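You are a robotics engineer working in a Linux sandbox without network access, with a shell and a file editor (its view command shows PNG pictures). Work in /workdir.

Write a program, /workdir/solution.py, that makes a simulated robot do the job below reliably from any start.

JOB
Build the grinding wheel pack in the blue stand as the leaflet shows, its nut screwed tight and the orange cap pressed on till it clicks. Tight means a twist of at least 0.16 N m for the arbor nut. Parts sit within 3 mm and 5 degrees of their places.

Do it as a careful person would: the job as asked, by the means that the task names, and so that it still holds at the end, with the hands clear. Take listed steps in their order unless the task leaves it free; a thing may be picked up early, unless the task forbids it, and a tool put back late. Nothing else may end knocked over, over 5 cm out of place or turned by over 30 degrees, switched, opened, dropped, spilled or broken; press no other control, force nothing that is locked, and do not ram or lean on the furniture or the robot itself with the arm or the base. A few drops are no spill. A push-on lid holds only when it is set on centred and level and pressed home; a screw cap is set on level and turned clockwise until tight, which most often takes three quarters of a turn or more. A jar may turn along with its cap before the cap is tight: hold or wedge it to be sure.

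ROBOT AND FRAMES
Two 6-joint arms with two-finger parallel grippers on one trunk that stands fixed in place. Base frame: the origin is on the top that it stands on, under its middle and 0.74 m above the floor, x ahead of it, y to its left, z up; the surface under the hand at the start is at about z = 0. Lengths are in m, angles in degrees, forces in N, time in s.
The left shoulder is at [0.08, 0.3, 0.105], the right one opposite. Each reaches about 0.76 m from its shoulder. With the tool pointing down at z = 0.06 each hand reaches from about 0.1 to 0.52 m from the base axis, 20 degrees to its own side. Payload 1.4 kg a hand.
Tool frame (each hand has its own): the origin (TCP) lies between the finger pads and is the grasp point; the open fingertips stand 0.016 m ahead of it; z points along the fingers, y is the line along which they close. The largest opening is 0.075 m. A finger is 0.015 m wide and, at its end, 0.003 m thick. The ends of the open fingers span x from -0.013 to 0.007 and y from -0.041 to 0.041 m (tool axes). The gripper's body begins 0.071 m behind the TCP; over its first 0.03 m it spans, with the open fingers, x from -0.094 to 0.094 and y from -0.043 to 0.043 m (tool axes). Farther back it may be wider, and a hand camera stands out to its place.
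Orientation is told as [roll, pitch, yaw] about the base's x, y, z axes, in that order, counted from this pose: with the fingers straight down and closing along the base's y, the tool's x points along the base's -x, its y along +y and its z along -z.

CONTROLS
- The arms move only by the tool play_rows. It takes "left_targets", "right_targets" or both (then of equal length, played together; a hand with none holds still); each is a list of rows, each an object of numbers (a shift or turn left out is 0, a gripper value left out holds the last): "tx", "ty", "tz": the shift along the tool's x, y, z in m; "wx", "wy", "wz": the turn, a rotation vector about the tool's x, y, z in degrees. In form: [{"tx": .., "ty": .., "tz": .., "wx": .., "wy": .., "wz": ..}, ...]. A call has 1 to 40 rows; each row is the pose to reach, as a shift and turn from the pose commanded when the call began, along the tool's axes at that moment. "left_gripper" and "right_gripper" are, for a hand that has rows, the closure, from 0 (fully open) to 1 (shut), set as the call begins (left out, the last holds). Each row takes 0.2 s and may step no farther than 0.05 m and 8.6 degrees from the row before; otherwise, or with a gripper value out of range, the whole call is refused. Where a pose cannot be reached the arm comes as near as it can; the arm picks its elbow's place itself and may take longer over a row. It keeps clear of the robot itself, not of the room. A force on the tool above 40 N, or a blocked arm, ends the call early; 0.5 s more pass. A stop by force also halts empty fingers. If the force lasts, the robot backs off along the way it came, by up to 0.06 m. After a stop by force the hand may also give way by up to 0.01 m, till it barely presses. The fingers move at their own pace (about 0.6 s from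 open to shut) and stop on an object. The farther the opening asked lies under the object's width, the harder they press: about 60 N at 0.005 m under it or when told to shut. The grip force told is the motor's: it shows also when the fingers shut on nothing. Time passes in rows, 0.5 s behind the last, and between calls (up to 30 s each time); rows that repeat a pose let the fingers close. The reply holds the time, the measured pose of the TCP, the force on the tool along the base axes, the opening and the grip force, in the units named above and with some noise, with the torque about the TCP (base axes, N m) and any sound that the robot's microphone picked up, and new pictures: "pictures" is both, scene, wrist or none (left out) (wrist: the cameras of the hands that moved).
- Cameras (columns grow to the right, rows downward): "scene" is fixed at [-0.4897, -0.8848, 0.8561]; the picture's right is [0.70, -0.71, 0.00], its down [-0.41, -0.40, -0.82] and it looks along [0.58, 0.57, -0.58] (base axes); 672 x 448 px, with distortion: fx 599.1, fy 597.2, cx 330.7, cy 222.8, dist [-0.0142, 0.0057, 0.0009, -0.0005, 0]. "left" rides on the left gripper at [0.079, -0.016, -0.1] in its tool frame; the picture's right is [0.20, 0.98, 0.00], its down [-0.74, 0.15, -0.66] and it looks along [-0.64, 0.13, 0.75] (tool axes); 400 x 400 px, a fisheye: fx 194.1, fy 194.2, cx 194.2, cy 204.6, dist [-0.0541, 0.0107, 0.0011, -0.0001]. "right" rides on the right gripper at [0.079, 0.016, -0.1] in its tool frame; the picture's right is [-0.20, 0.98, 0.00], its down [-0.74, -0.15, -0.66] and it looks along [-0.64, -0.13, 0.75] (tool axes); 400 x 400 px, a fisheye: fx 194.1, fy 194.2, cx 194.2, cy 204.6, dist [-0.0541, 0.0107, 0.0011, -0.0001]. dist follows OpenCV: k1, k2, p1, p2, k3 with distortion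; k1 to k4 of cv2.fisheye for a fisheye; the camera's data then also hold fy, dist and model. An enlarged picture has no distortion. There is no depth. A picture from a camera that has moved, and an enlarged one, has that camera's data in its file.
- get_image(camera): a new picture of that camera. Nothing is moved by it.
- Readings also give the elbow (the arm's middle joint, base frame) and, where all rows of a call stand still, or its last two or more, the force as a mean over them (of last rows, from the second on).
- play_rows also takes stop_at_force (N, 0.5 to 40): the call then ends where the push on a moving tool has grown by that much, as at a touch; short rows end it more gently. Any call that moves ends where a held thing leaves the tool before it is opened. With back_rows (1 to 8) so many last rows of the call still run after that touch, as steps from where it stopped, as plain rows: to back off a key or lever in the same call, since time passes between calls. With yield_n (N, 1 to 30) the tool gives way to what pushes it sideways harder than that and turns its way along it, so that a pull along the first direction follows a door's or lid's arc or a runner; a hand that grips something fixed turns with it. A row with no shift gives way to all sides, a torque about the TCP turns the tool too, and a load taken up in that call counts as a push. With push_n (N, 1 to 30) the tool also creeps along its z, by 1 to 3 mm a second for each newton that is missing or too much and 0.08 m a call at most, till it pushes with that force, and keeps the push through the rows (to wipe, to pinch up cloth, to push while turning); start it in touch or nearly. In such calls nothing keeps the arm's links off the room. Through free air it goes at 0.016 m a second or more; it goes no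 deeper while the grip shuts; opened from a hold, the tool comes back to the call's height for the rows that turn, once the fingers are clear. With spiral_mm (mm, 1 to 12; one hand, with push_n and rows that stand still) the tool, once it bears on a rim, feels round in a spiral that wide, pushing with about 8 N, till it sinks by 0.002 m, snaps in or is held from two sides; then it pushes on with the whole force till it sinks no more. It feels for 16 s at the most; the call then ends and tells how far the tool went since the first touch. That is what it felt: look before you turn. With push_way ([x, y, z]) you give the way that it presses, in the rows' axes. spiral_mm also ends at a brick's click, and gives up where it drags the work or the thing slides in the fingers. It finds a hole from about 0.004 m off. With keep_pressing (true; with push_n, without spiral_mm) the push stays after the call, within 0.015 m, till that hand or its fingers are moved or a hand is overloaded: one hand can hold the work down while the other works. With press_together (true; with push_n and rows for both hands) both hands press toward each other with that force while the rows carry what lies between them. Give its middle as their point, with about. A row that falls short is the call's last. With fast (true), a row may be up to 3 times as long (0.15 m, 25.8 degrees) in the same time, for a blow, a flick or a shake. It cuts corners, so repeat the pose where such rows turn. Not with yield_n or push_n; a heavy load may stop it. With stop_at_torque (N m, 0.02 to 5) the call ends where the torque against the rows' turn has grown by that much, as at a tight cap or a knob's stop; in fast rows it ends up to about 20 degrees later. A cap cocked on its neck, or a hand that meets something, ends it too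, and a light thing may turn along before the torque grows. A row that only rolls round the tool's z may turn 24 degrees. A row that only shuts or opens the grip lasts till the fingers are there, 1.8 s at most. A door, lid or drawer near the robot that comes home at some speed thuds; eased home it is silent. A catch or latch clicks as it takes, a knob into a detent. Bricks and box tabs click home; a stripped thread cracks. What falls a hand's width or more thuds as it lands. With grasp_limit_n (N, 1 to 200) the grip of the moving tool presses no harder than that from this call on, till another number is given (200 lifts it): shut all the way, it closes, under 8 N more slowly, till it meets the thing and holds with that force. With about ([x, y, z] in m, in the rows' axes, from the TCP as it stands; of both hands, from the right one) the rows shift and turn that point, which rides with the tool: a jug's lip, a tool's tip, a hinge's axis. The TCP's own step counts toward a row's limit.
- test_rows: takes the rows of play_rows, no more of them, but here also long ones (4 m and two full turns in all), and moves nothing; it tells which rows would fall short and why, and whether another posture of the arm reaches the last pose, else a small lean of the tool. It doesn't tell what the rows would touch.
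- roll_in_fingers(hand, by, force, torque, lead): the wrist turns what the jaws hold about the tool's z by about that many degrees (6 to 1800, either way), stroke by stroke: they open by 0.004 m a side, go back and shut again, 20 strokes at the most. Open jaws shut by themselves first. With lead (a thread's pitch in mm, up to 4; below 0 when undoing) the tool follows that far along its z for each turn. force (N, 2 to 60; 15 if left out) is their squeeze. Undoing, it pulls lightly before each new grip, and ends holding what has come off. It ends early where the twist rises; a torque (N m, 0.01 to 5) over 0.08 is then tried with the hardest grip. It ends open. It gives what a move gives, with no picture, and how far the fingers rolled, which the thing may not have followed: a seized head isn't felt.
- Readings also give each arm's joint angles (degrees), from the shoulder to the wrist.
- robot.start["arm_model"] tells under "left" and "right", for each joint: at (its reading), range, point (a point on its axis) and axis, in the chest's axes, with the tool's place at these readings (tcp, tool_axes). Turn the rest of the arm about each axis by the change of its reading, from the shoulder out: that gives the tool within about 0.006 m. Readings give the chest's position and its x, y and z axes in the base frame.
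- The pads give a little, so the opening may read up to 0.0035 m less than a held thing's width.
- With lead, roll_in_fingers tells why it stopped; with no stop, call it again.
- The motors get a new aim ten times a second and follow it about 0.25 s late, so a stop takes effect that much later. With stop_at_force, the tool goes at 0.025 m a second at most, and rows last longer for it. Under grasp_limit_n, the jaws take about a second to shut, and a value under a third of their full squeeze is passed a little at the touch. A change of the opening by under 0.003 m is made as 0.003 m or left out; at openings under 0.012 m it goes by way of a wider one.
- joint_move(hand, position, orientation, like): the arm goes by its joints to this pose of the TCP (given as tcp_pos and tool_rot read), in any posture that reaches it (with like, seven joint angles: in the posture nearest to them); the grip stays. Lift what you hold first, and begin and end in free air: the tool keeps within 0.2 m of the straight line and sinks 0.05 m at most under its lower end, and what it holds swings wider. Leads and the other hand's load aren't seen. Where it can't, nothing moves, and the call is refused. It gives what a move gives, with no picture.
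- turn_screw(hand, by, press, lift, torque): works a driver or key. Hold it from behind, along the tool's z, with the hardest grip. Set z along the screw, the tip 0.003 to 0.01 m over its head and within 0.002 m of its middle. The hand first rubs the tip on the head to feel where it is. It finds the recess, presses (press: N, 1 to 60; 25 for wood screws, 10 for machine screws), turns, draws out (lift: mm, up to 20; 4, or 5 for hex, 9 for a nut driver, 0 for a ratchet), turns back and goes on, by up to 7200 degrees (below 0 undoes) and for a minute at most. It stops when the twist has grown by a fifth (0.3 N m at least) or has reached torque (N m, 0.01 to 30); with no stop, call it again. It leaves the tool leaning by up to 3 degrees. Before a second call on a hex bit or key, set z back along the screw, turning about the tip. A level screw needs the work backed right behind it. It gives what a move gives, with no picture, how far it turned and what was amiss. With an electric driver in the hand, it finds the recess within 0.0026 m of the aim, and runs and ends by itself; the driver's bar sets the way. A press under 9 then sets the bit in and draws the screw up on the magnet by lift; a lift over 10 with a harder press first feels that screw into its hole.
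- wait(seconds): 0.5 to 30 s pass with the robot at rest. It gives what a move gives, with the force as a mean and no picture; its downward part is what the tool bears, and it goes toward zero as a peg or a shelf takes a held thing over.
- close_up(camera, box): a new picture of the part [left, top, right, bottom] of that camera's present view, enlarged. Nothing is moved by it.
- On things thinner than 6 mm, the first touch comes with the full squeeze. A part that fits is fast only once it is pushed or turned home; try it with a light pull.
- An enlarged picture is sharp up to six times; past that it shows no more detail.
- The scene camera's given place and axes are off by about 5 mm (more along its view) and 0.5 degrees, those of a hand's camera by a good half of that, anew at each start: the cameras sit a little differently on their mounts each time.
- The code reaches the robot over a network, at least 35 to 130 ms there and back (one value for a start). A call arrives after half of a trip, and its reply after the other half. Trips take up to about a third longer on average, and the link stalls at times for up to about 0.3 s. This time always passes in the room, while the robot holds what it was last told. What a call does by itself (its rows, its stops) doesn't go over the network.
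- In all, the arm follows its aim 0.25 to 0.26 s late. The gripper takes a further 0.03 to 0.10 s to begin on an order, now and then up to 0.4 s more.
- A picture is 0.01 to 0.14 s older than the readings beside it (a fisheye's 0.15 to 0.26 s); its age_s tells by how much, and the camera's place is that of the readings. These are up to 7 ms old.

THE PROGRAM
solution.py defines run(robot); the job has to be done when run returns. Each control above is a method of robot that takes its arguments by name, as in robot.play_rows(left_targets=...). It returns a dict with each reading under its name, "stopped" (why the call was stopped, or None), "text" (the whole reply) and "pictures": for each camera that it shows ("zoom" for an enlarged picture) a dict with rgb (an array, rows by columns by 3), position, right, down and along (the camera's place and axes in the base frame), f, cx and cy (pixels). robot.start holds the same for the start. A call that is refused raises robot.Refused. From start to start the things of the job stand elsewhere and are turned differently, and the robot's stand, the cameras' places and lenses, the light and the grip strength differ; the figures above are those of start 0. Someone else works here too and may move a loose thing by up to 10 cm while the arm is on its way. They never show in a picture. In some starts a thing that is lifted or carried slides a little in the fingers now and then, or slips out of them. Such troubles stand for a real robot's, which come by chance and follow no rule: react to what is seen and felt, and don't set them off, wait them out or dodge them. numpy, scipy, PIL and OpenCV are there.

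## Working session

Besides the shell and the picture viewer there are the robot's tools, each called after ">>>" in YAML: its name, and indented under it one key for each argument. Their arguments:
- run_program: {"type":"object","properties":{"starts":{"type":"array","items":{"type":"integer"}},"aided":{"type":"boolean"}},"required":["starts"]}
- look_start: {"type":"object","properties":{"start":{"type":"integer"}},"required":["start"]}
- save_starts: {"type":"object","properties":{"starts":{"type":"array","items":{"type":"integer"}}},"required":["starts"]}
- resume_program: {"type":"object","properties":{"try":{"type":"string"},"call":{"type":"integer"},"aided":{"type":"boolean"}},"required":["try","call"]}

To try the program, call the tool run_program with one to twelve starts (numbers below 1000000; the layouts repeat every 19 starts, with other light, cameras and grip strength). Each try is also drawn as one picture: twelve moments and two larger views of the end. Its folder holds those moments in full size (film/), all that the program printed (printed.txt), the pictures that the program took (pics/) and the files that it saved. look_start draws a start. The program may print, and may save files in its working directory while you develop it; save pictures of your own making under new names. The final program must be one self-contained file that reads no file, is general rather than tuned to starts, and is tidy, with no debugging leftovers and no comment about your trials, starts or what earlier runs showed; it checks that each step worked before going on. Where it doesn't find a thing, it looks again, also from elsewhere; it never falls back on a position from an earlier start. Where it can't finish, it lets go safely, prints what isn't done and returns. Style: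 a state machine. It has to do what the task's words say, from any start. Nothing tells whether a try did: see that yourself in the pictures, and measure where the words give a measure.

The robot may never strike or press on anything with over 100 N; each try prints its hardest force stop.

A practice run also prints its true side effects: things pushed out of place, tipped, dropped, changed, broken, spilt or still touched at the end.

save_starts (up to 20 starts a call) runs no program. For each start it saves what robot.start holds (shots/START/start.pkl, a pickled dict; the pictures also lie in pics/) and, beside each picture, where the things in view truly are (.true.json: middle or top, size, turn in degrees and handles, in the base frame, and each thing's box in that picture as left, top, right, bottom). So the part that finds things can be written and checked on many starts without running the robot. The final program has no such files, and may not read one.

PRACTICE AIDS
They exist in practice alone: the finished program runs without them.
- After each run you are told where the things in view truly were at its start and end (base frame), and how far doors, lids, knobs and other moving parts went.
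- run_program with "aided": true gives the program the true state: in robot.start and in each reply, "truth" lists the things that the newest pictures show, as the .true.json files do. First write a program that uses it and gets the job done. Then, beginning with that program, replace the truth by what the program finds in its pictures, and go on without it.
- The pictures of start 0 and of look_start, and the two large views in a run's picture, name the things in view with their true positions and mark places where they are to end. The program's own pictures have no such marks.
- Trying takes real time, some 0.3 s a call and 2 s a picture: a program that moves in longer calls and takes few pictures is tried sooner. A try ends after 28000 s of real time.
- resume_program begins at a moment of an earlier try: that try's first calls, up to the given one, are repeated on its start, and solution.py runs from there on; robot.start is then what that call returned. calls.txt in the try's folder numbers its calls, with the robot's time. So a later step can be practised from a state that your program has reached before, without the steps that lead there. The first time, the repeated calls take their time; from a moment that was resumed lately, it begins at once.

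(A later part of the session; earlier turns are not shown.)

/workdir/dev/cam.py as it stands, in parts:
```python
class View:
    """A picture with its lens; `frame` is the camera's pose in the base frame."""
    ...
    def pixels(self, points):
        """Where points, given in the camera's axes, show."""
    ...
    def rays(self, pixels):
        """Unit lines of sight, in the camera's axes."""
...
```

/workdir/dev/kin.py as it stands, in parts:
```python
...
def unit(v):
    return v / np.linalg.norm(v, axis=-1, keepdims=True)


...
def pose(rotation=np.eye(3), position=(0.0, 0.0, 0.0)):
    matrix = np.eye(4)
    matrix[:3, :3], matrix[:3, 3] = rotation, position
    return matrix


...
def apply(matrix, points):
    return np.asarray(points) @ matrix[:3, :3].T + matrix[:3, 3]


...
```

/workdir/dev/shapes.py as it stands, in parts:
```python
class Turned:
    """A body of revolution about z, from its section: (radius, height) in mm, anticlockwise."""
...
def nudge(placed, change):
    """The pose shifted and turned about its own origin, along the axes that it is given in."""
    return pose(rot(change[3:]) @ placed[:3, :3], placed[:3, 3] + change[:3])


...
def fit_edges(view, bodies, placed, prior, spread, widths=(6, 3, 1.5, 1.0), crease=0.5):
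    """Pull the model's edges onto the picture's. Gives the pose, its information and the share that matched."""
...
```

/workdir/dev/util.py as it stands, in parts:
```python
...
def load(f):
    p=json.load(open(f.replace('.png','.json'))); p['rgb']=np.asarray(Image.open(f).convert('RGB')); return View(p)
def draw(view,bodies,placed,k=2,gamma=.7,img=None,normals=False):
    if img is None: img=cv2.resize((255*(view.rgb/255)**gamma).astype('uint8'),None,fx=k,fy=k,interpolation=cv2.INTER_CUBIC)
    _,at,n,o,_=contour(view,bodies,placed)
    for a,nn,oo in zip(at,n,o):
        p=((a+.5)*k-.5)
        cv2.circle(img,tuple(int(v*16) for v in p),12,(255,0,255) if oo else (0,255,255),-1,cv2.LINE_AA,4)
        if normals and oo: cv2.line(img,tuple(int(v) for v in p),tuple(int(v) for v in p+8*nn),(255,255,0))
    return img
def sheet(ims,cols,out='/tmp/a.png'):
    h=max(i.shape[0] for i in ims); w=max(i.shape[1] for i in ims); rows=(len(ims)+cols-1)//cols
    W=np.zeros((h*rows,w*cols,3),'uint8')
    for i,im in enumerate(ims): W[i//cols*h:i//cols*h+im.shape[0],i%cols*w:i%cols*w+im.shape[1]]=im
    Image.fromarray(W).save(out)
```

View /workdir/start0/pics/000_scene.png

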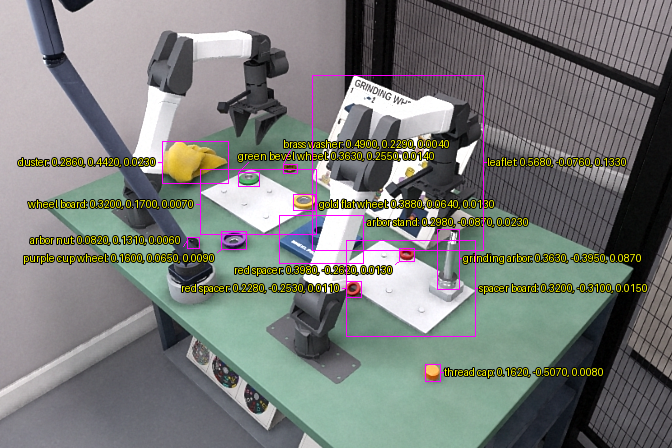

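View /tmp/a10.png

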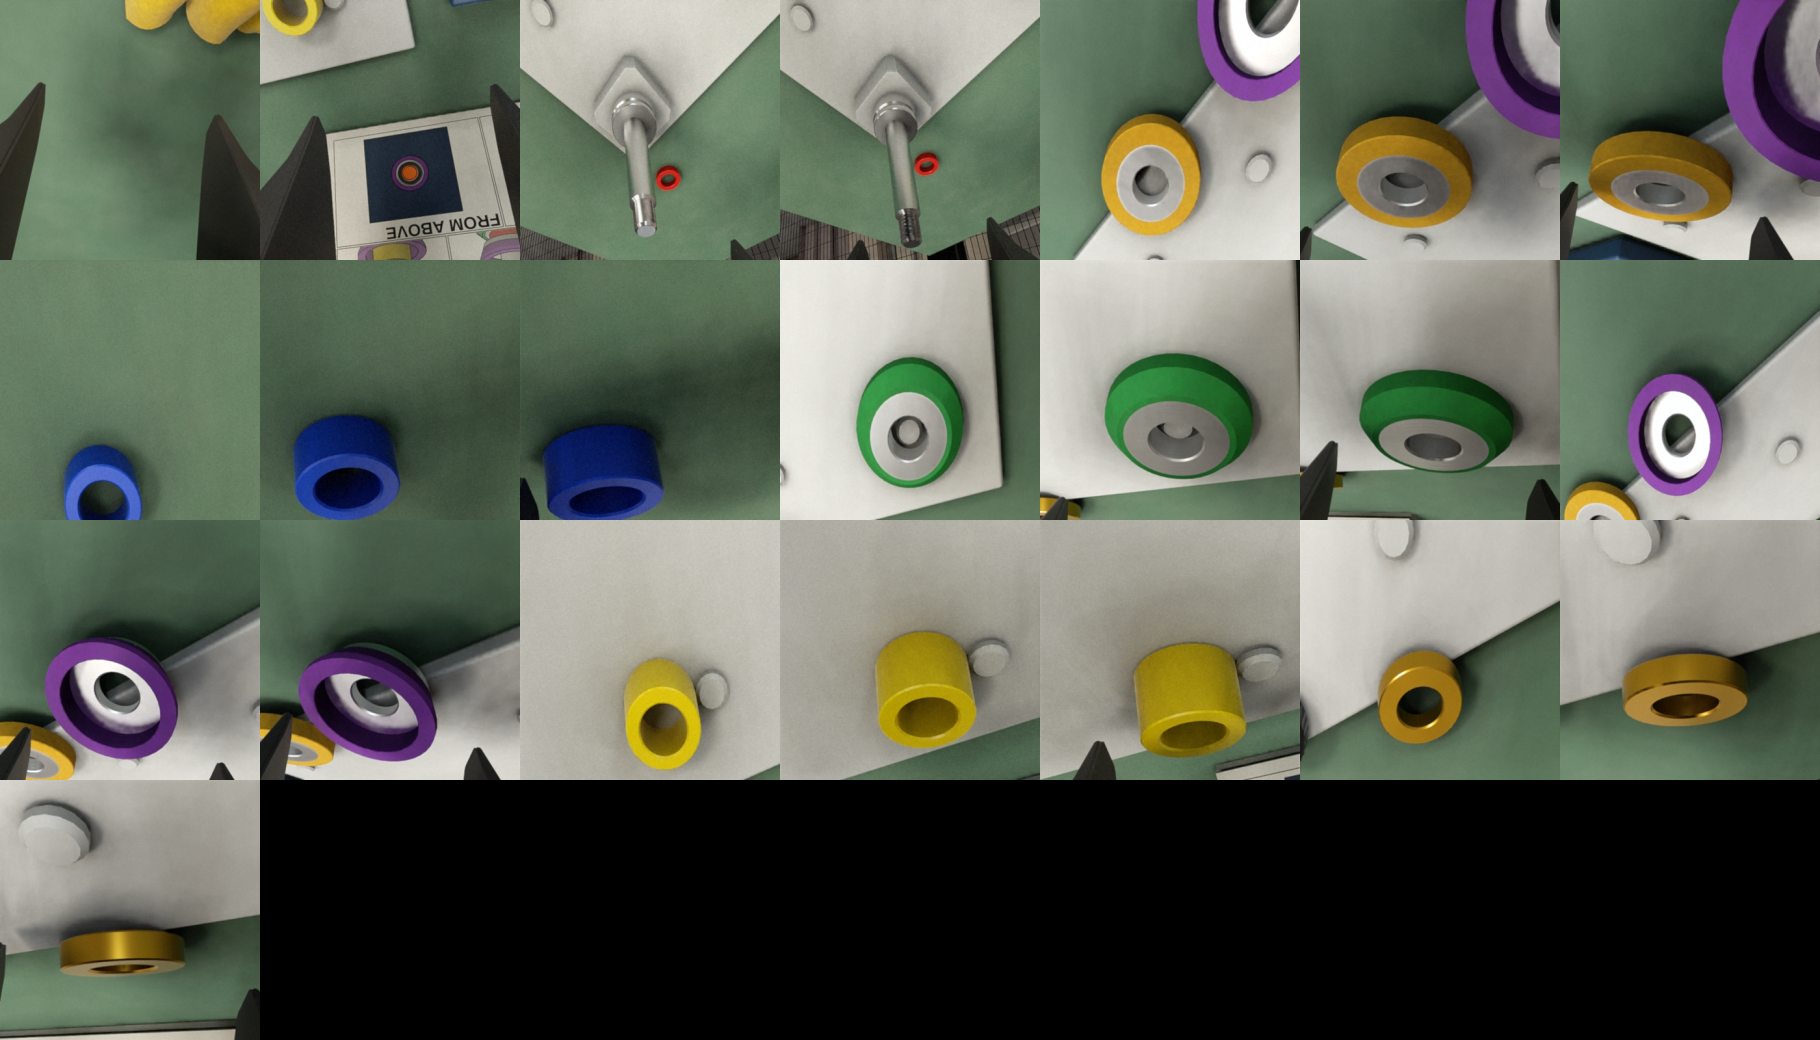

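View /tmp/a14.png

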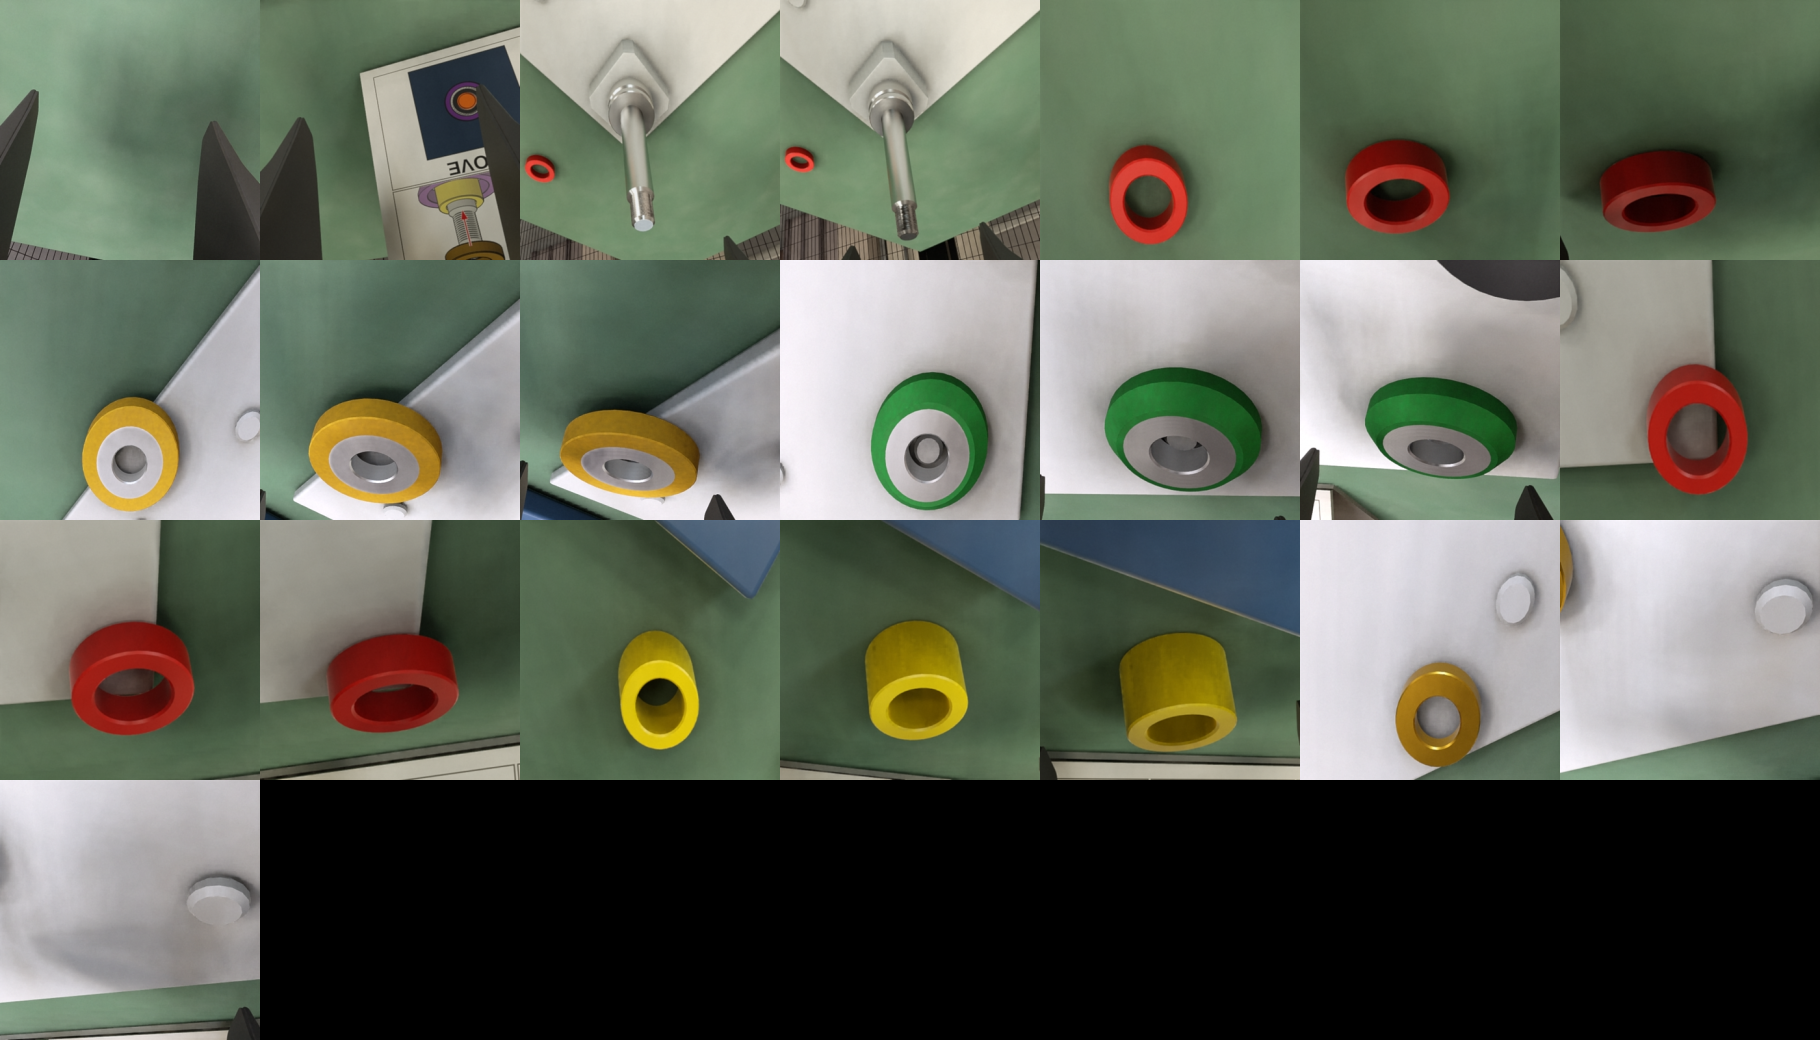

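```bash
cd /workdir/dev; cat > t9.py <<'EOF'
exec(open('util.py').read())
def ring(ri,ro,h): return [(ri,0),(ro,0),(ro,h),(ri,h)]
MOD={
 'red spacer':(lambda p:[Turned(ring(p[0],16,p[1]),(2,-1,-1))],[10.3,10]),
 'blue spacer':(lambda p:[Turned(ring(p[0],16,p[1]),(-1,-1,2))],[10.3,15]),
 'yellow spacer':(lambda p:[Turned(ring(p[0],16,p[1]),(1,1,-2))],[10.3,22]),
 'brass washer':(lambda p:[Turned(ring(p[0],19,p[1]),(1,.3,-1.3))],[10.3,8]),
 'gold flat wheel':(lambda p:[Turned(ring(p[2],29,p[1]),(1,.3,-1.3)),Turned(ring(p[0],p[2],p[1]))],[10.3,10,19]),
 'green bevel wheel':(lambda p:[Turned([(p[2],0),(28,0),(28,p[3]),(p[4],p[1]),(p[2],p[1])],(-1.5,2,-.5)),Turned(ring(p[0],p[2],p[1]))],[10.3,12,19.5,5.5,20.5]),
 'purple cup wheel':(lambda p:[Turned([(p[2],p[3]),(p[4],p[3]),(29,p[1]),(p[5],p[1])],(1,-2,1)),Turned(ring(p[0],p[6],p[3]))],[10.3,17,20,6,25,22,23]),
}
def blob(view,tint):
    t=view.tone; s=(t@unit(np.array(tint,float)))/(t.sum(2)+30)
    m=(s>.55*np.percentile(s,99.5)).astype('uint8'); n,l,st,c=cv2.connectedComponentsWithStats(m)
    k=[i for i in range(1,n) if st[i,4]>500]
    if not k: return None
    k=max(k,key=lambda i:st[i,4]); return st[k,:2]+st[k,2:4]/2
if __name__=='__main__':
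  L=sum([pickle.load(open(f'../runs/007_start{s}/log.pkl','rb')) for s in (10,14)],[])
  ims=[]
  for name,(make,p) in MOD.items():
    p=np.array(p,float); V=[]
    for e in L:
        if e['name']!=name: continue
        v=View(e['pic']); B=make(p); c=blob(v,B[0].tint)
        if c is None: continue
        h=p[1]/2000
        d=np.linalg.norm(e['t']['centre']-v.told[:3,3])
        P=pose(v.told[:3,:3].T,v.rays(c)*d)@pose(position=[0,0,-h])
        P,_,s=fit_edges(v,B,P,P,np.diag([.02]*3+[.3]*3)**2,(12,8,6,4,3,1.5,1))
        if s>.5: V.append([v,P,e])
    for it in range(5):
        H=np.eye(len(p))*.5; g=np.zeros(len(p))
        for o in V:
            v,P,e=o; B=make(p)
            P,_,s=fit_edges(v,B,P,P,np.diag([.02]*3+[.3]*3)**2,(4,3) if it<2 else (2,1.5),crease=1); o[1]=P
            pts,at,nm,ol,ow,miss,tr=fit_edges.last
            f=lambda P,pts:((v.pixels(apply(P,pts)))*nm).sum(1)
            Jp=np.stack([(f(nudge(P,s_),pts)-f(P,pts))/1e-5 for s_ in 1e-5*np.eye(6)],1)
            Jq=[]
            for k in range(len(p)):
                B2=make(p+.01*np.eye(len(p))[k]); new=[]
                for x,o_ in zip(pts,ow):
                    b,b2=B[o_],B2[o_]; rz=np.array([np.hypot(*x[:2]),x[2]])
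                    a=np.clip(((rz-b.corner)*b.step).sum(1)/b.length**2,0,1); j=np.linalg.norm(b.corner+a[:,None]*b.step-rz,axis=1).argmin()
                    n=b2.corner[j]+a[j]*b2.step[j]; new.append([*(x[:2]/rz[0]*n[0]),n[1]])
                Jq.append((f(P,np.array(new))-f(P,pts))/.01)
            Jq=np.array(Jq).T*tr[:,None]; Jp=Jp*tr[:,None]; N=np.eye(len(pts))-Jp@np.linalg.pinv(Jp,1e-6)
            H+=Jq.T@N@Jq; g+=Jq.T@N@(miss*tr)
        p=p+np.linalg.solve(H,g)
    print(name,p,'tilt',[(round(np.degrees(np.arccos((v.told@P)[2,2])),1),e['t'].get('tilt')) for v,P,e in V])
    ims+=[draw(v,make(p),P,k=1.5) for v,P,e in V[1:3]]
  sheet(ims[:8],3,'/tmp/a.png'); sheet(ims[8:],3,'/tmp/b.png')
EOF
python t9.py
```

```text
red spacer [9.96 9.07] tilt [(np.float64(3.4), 0), (np.float64(2.5), 0)]
blue spacer [10.31 15.93] tilt [(np.float64(6.7), 0)]
yellow spacer [10.06 20.55] tilt [(np.float64(4.4), 0), (np.float64(4.3), 0), (np.float64(2.3), 0), (np.float64(2.8), 0)]
brass washer [9.96 8.37] tilt [(np.float64(17.8), 20), (np.float64(17.7), 20)]
gold flat wheel [10.3 10.  19. ] tilt []
green bevel wheel [ 9.91 10.72 20.19  4.91 20.2 ] tilt [(np.float64(7.6), 0), (np.float64(2.0), 0), (np.float64(3.8), 0)]
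purple cup wheel [10.61 16.8  20.57  5.64 24.74 22.22 22.4 ] tilt [(np.float64(19.5), 18), (np.float64(19.4), 18), (np.float64(19.2), 18)]Traceback (most recent call last):
  File "/workdir/dev/t9.py", line 53, in <module>
    sheet(ims[:8],3,'/tmp/a.png'); sheet(ims[8:],3,'/tmp/b.png')
                                   ~~~~~^^^^^^^^^^^^^^^^^^^^^^^^
  File "<string>", line 17, in sheet
ValueError: max() iterable argument is empty
```

View /tmp/b.png

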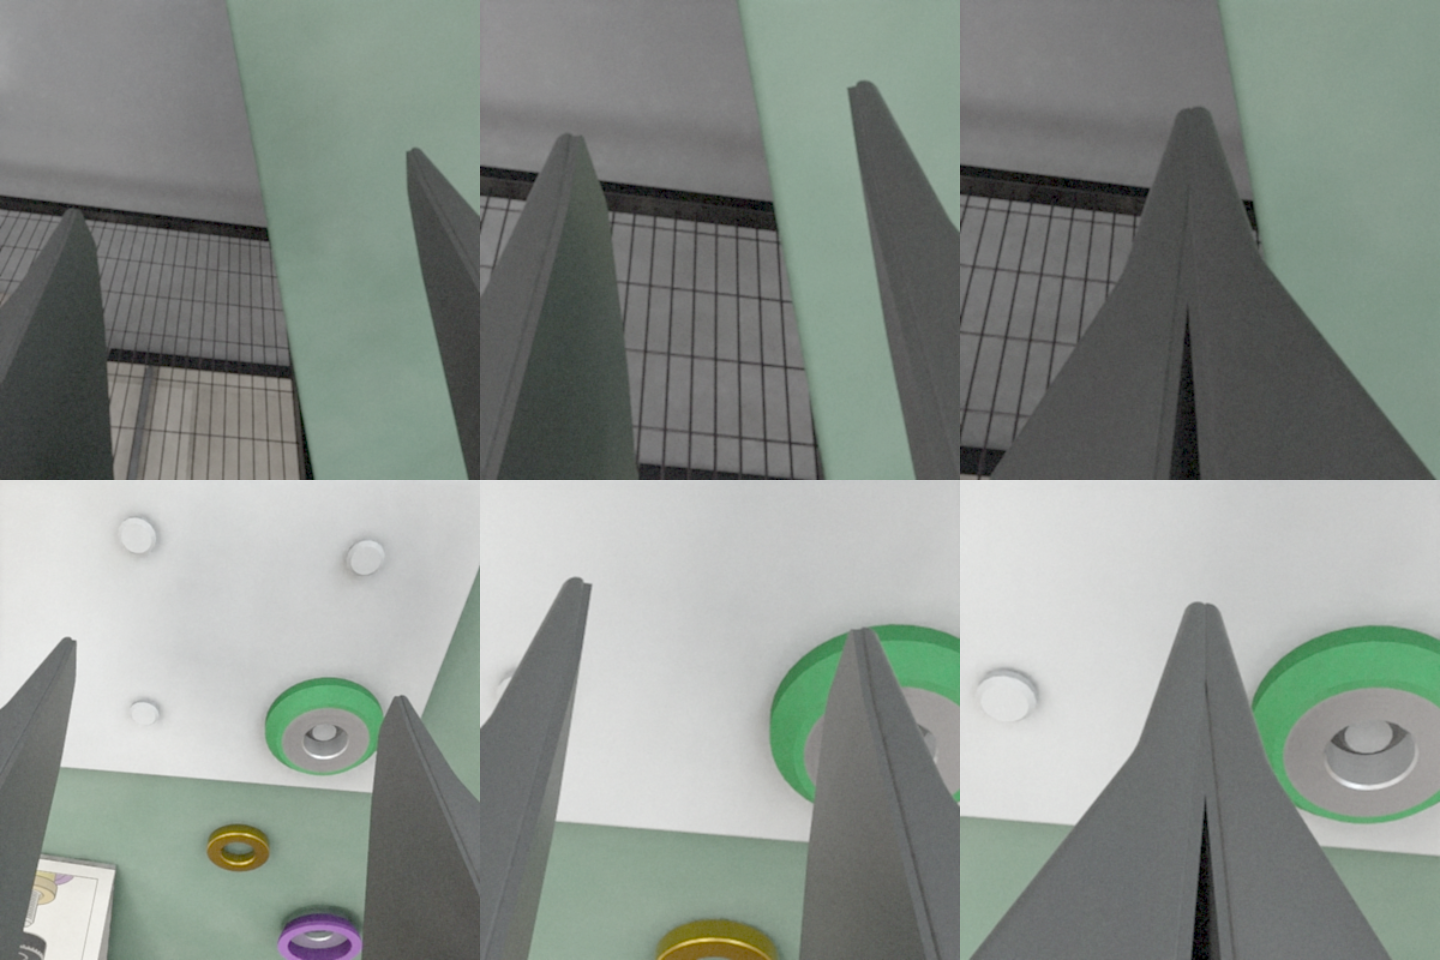

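View /tmp/a.png

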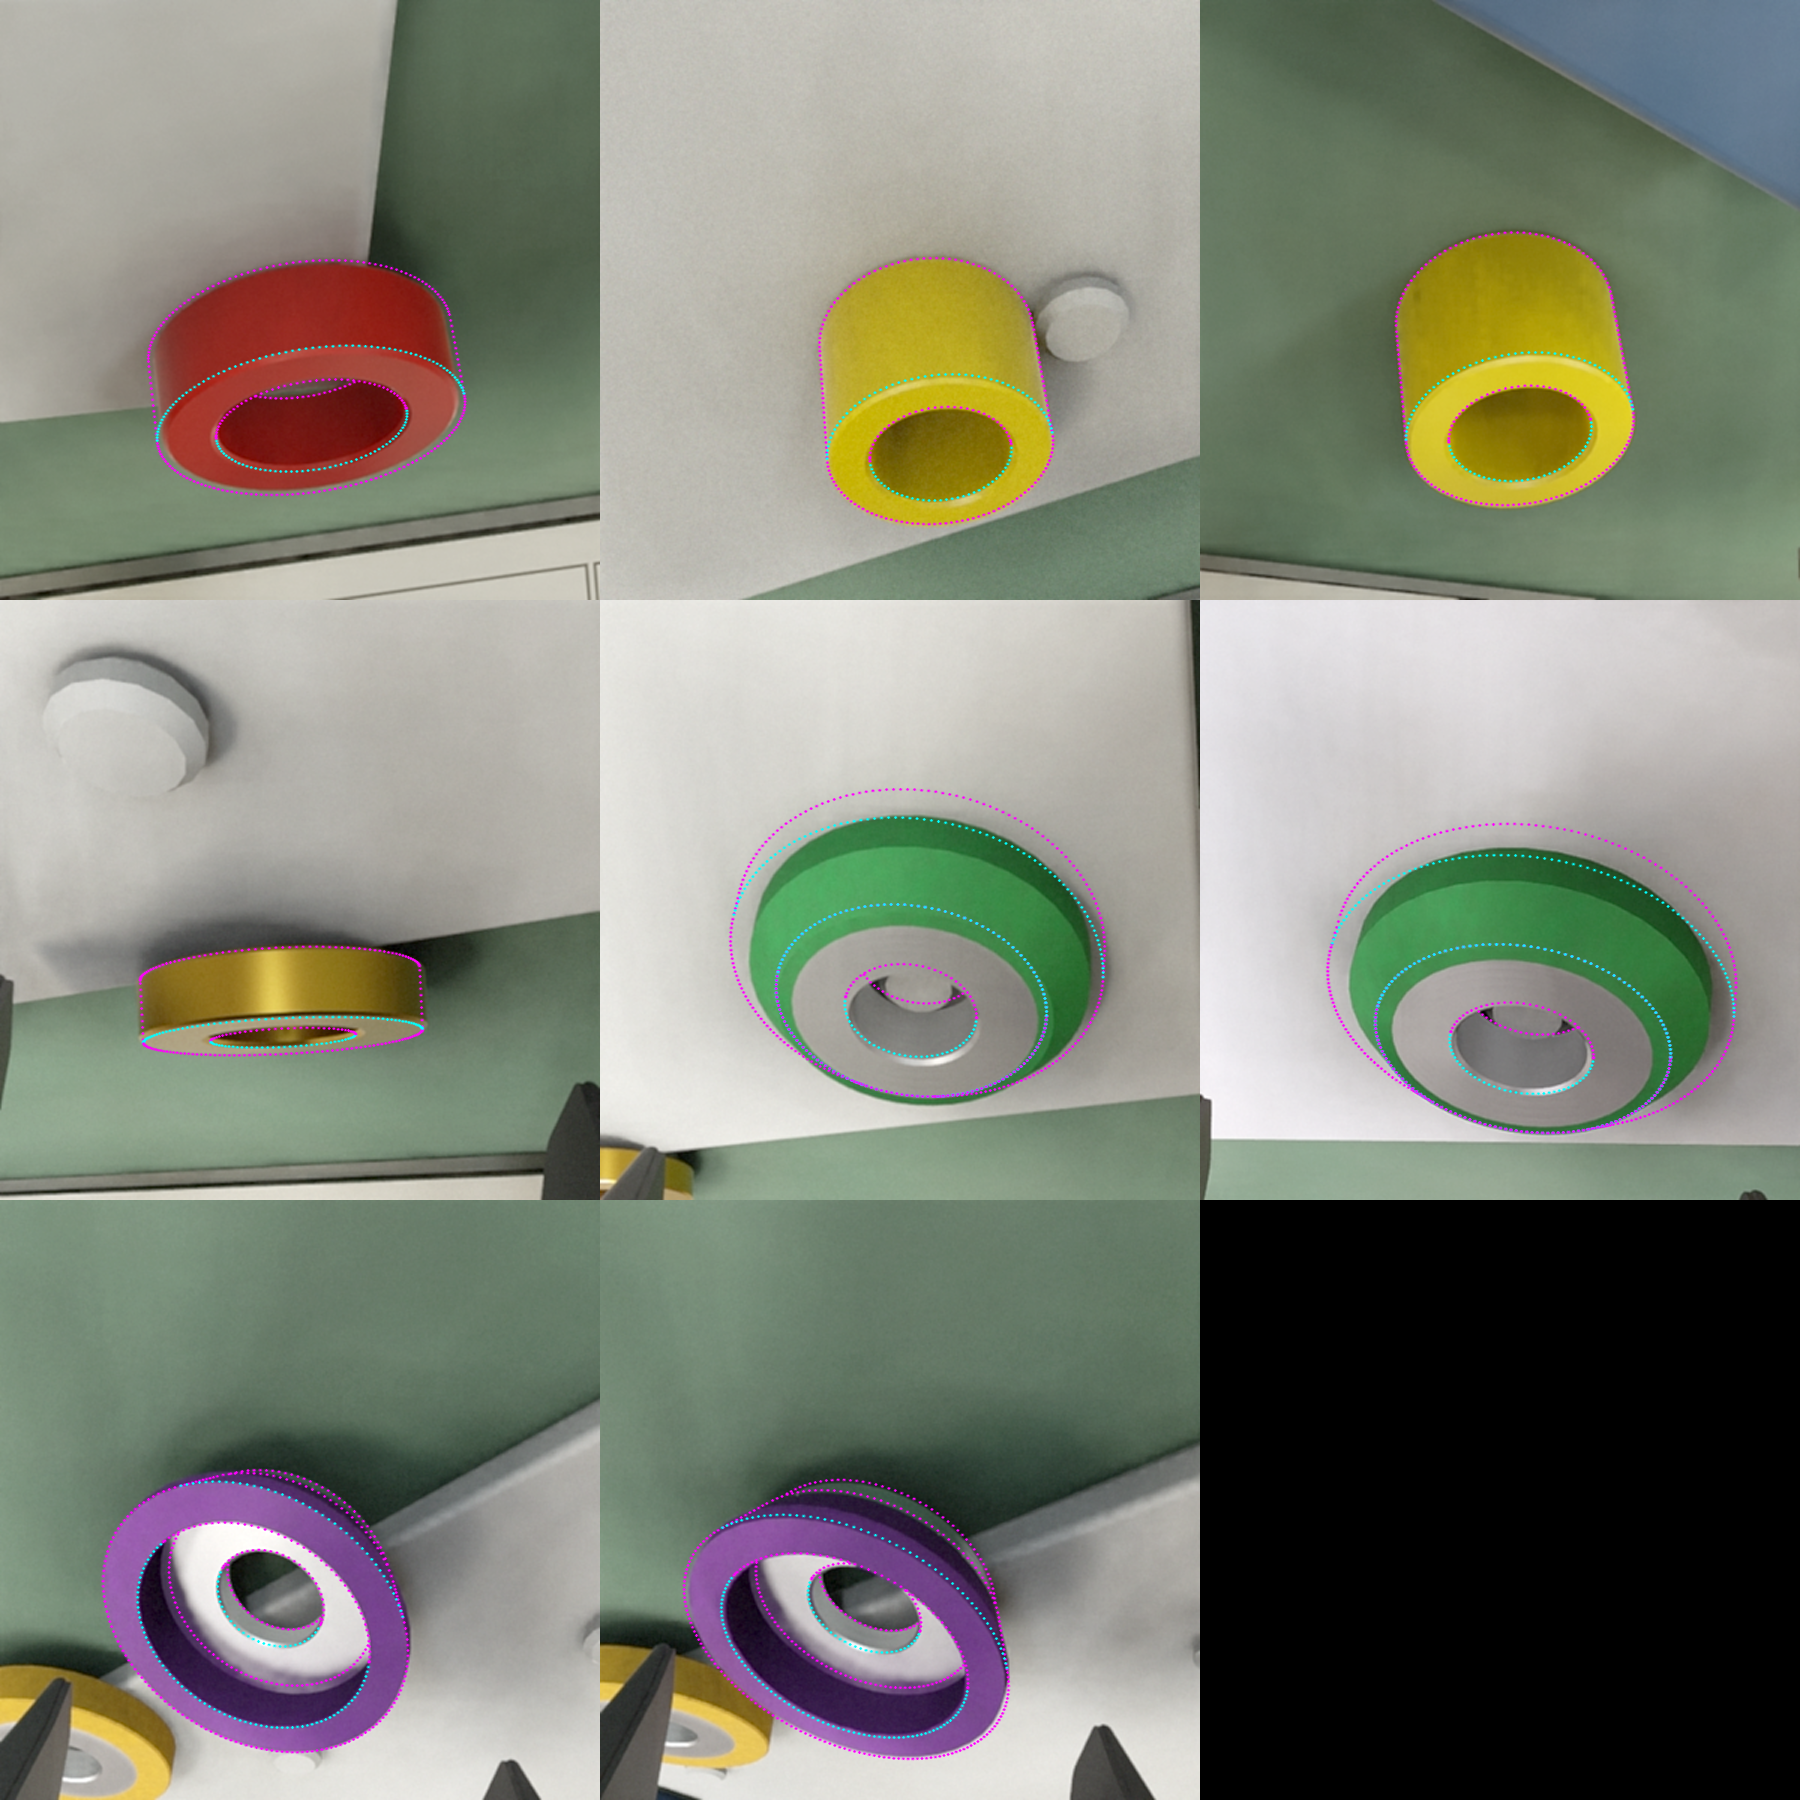

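```bash
cd /workdir/dev; sed -i 's/draw(v,make(p),P,k=1.5)/draw(v,make(p),P,k=1.2,normals=True)/; s/sheet(ims\[:8\],3.*/sheet(ims[:6],3)/' t9.py; python t9.py >/dev/null
```

```text
(no output)
```

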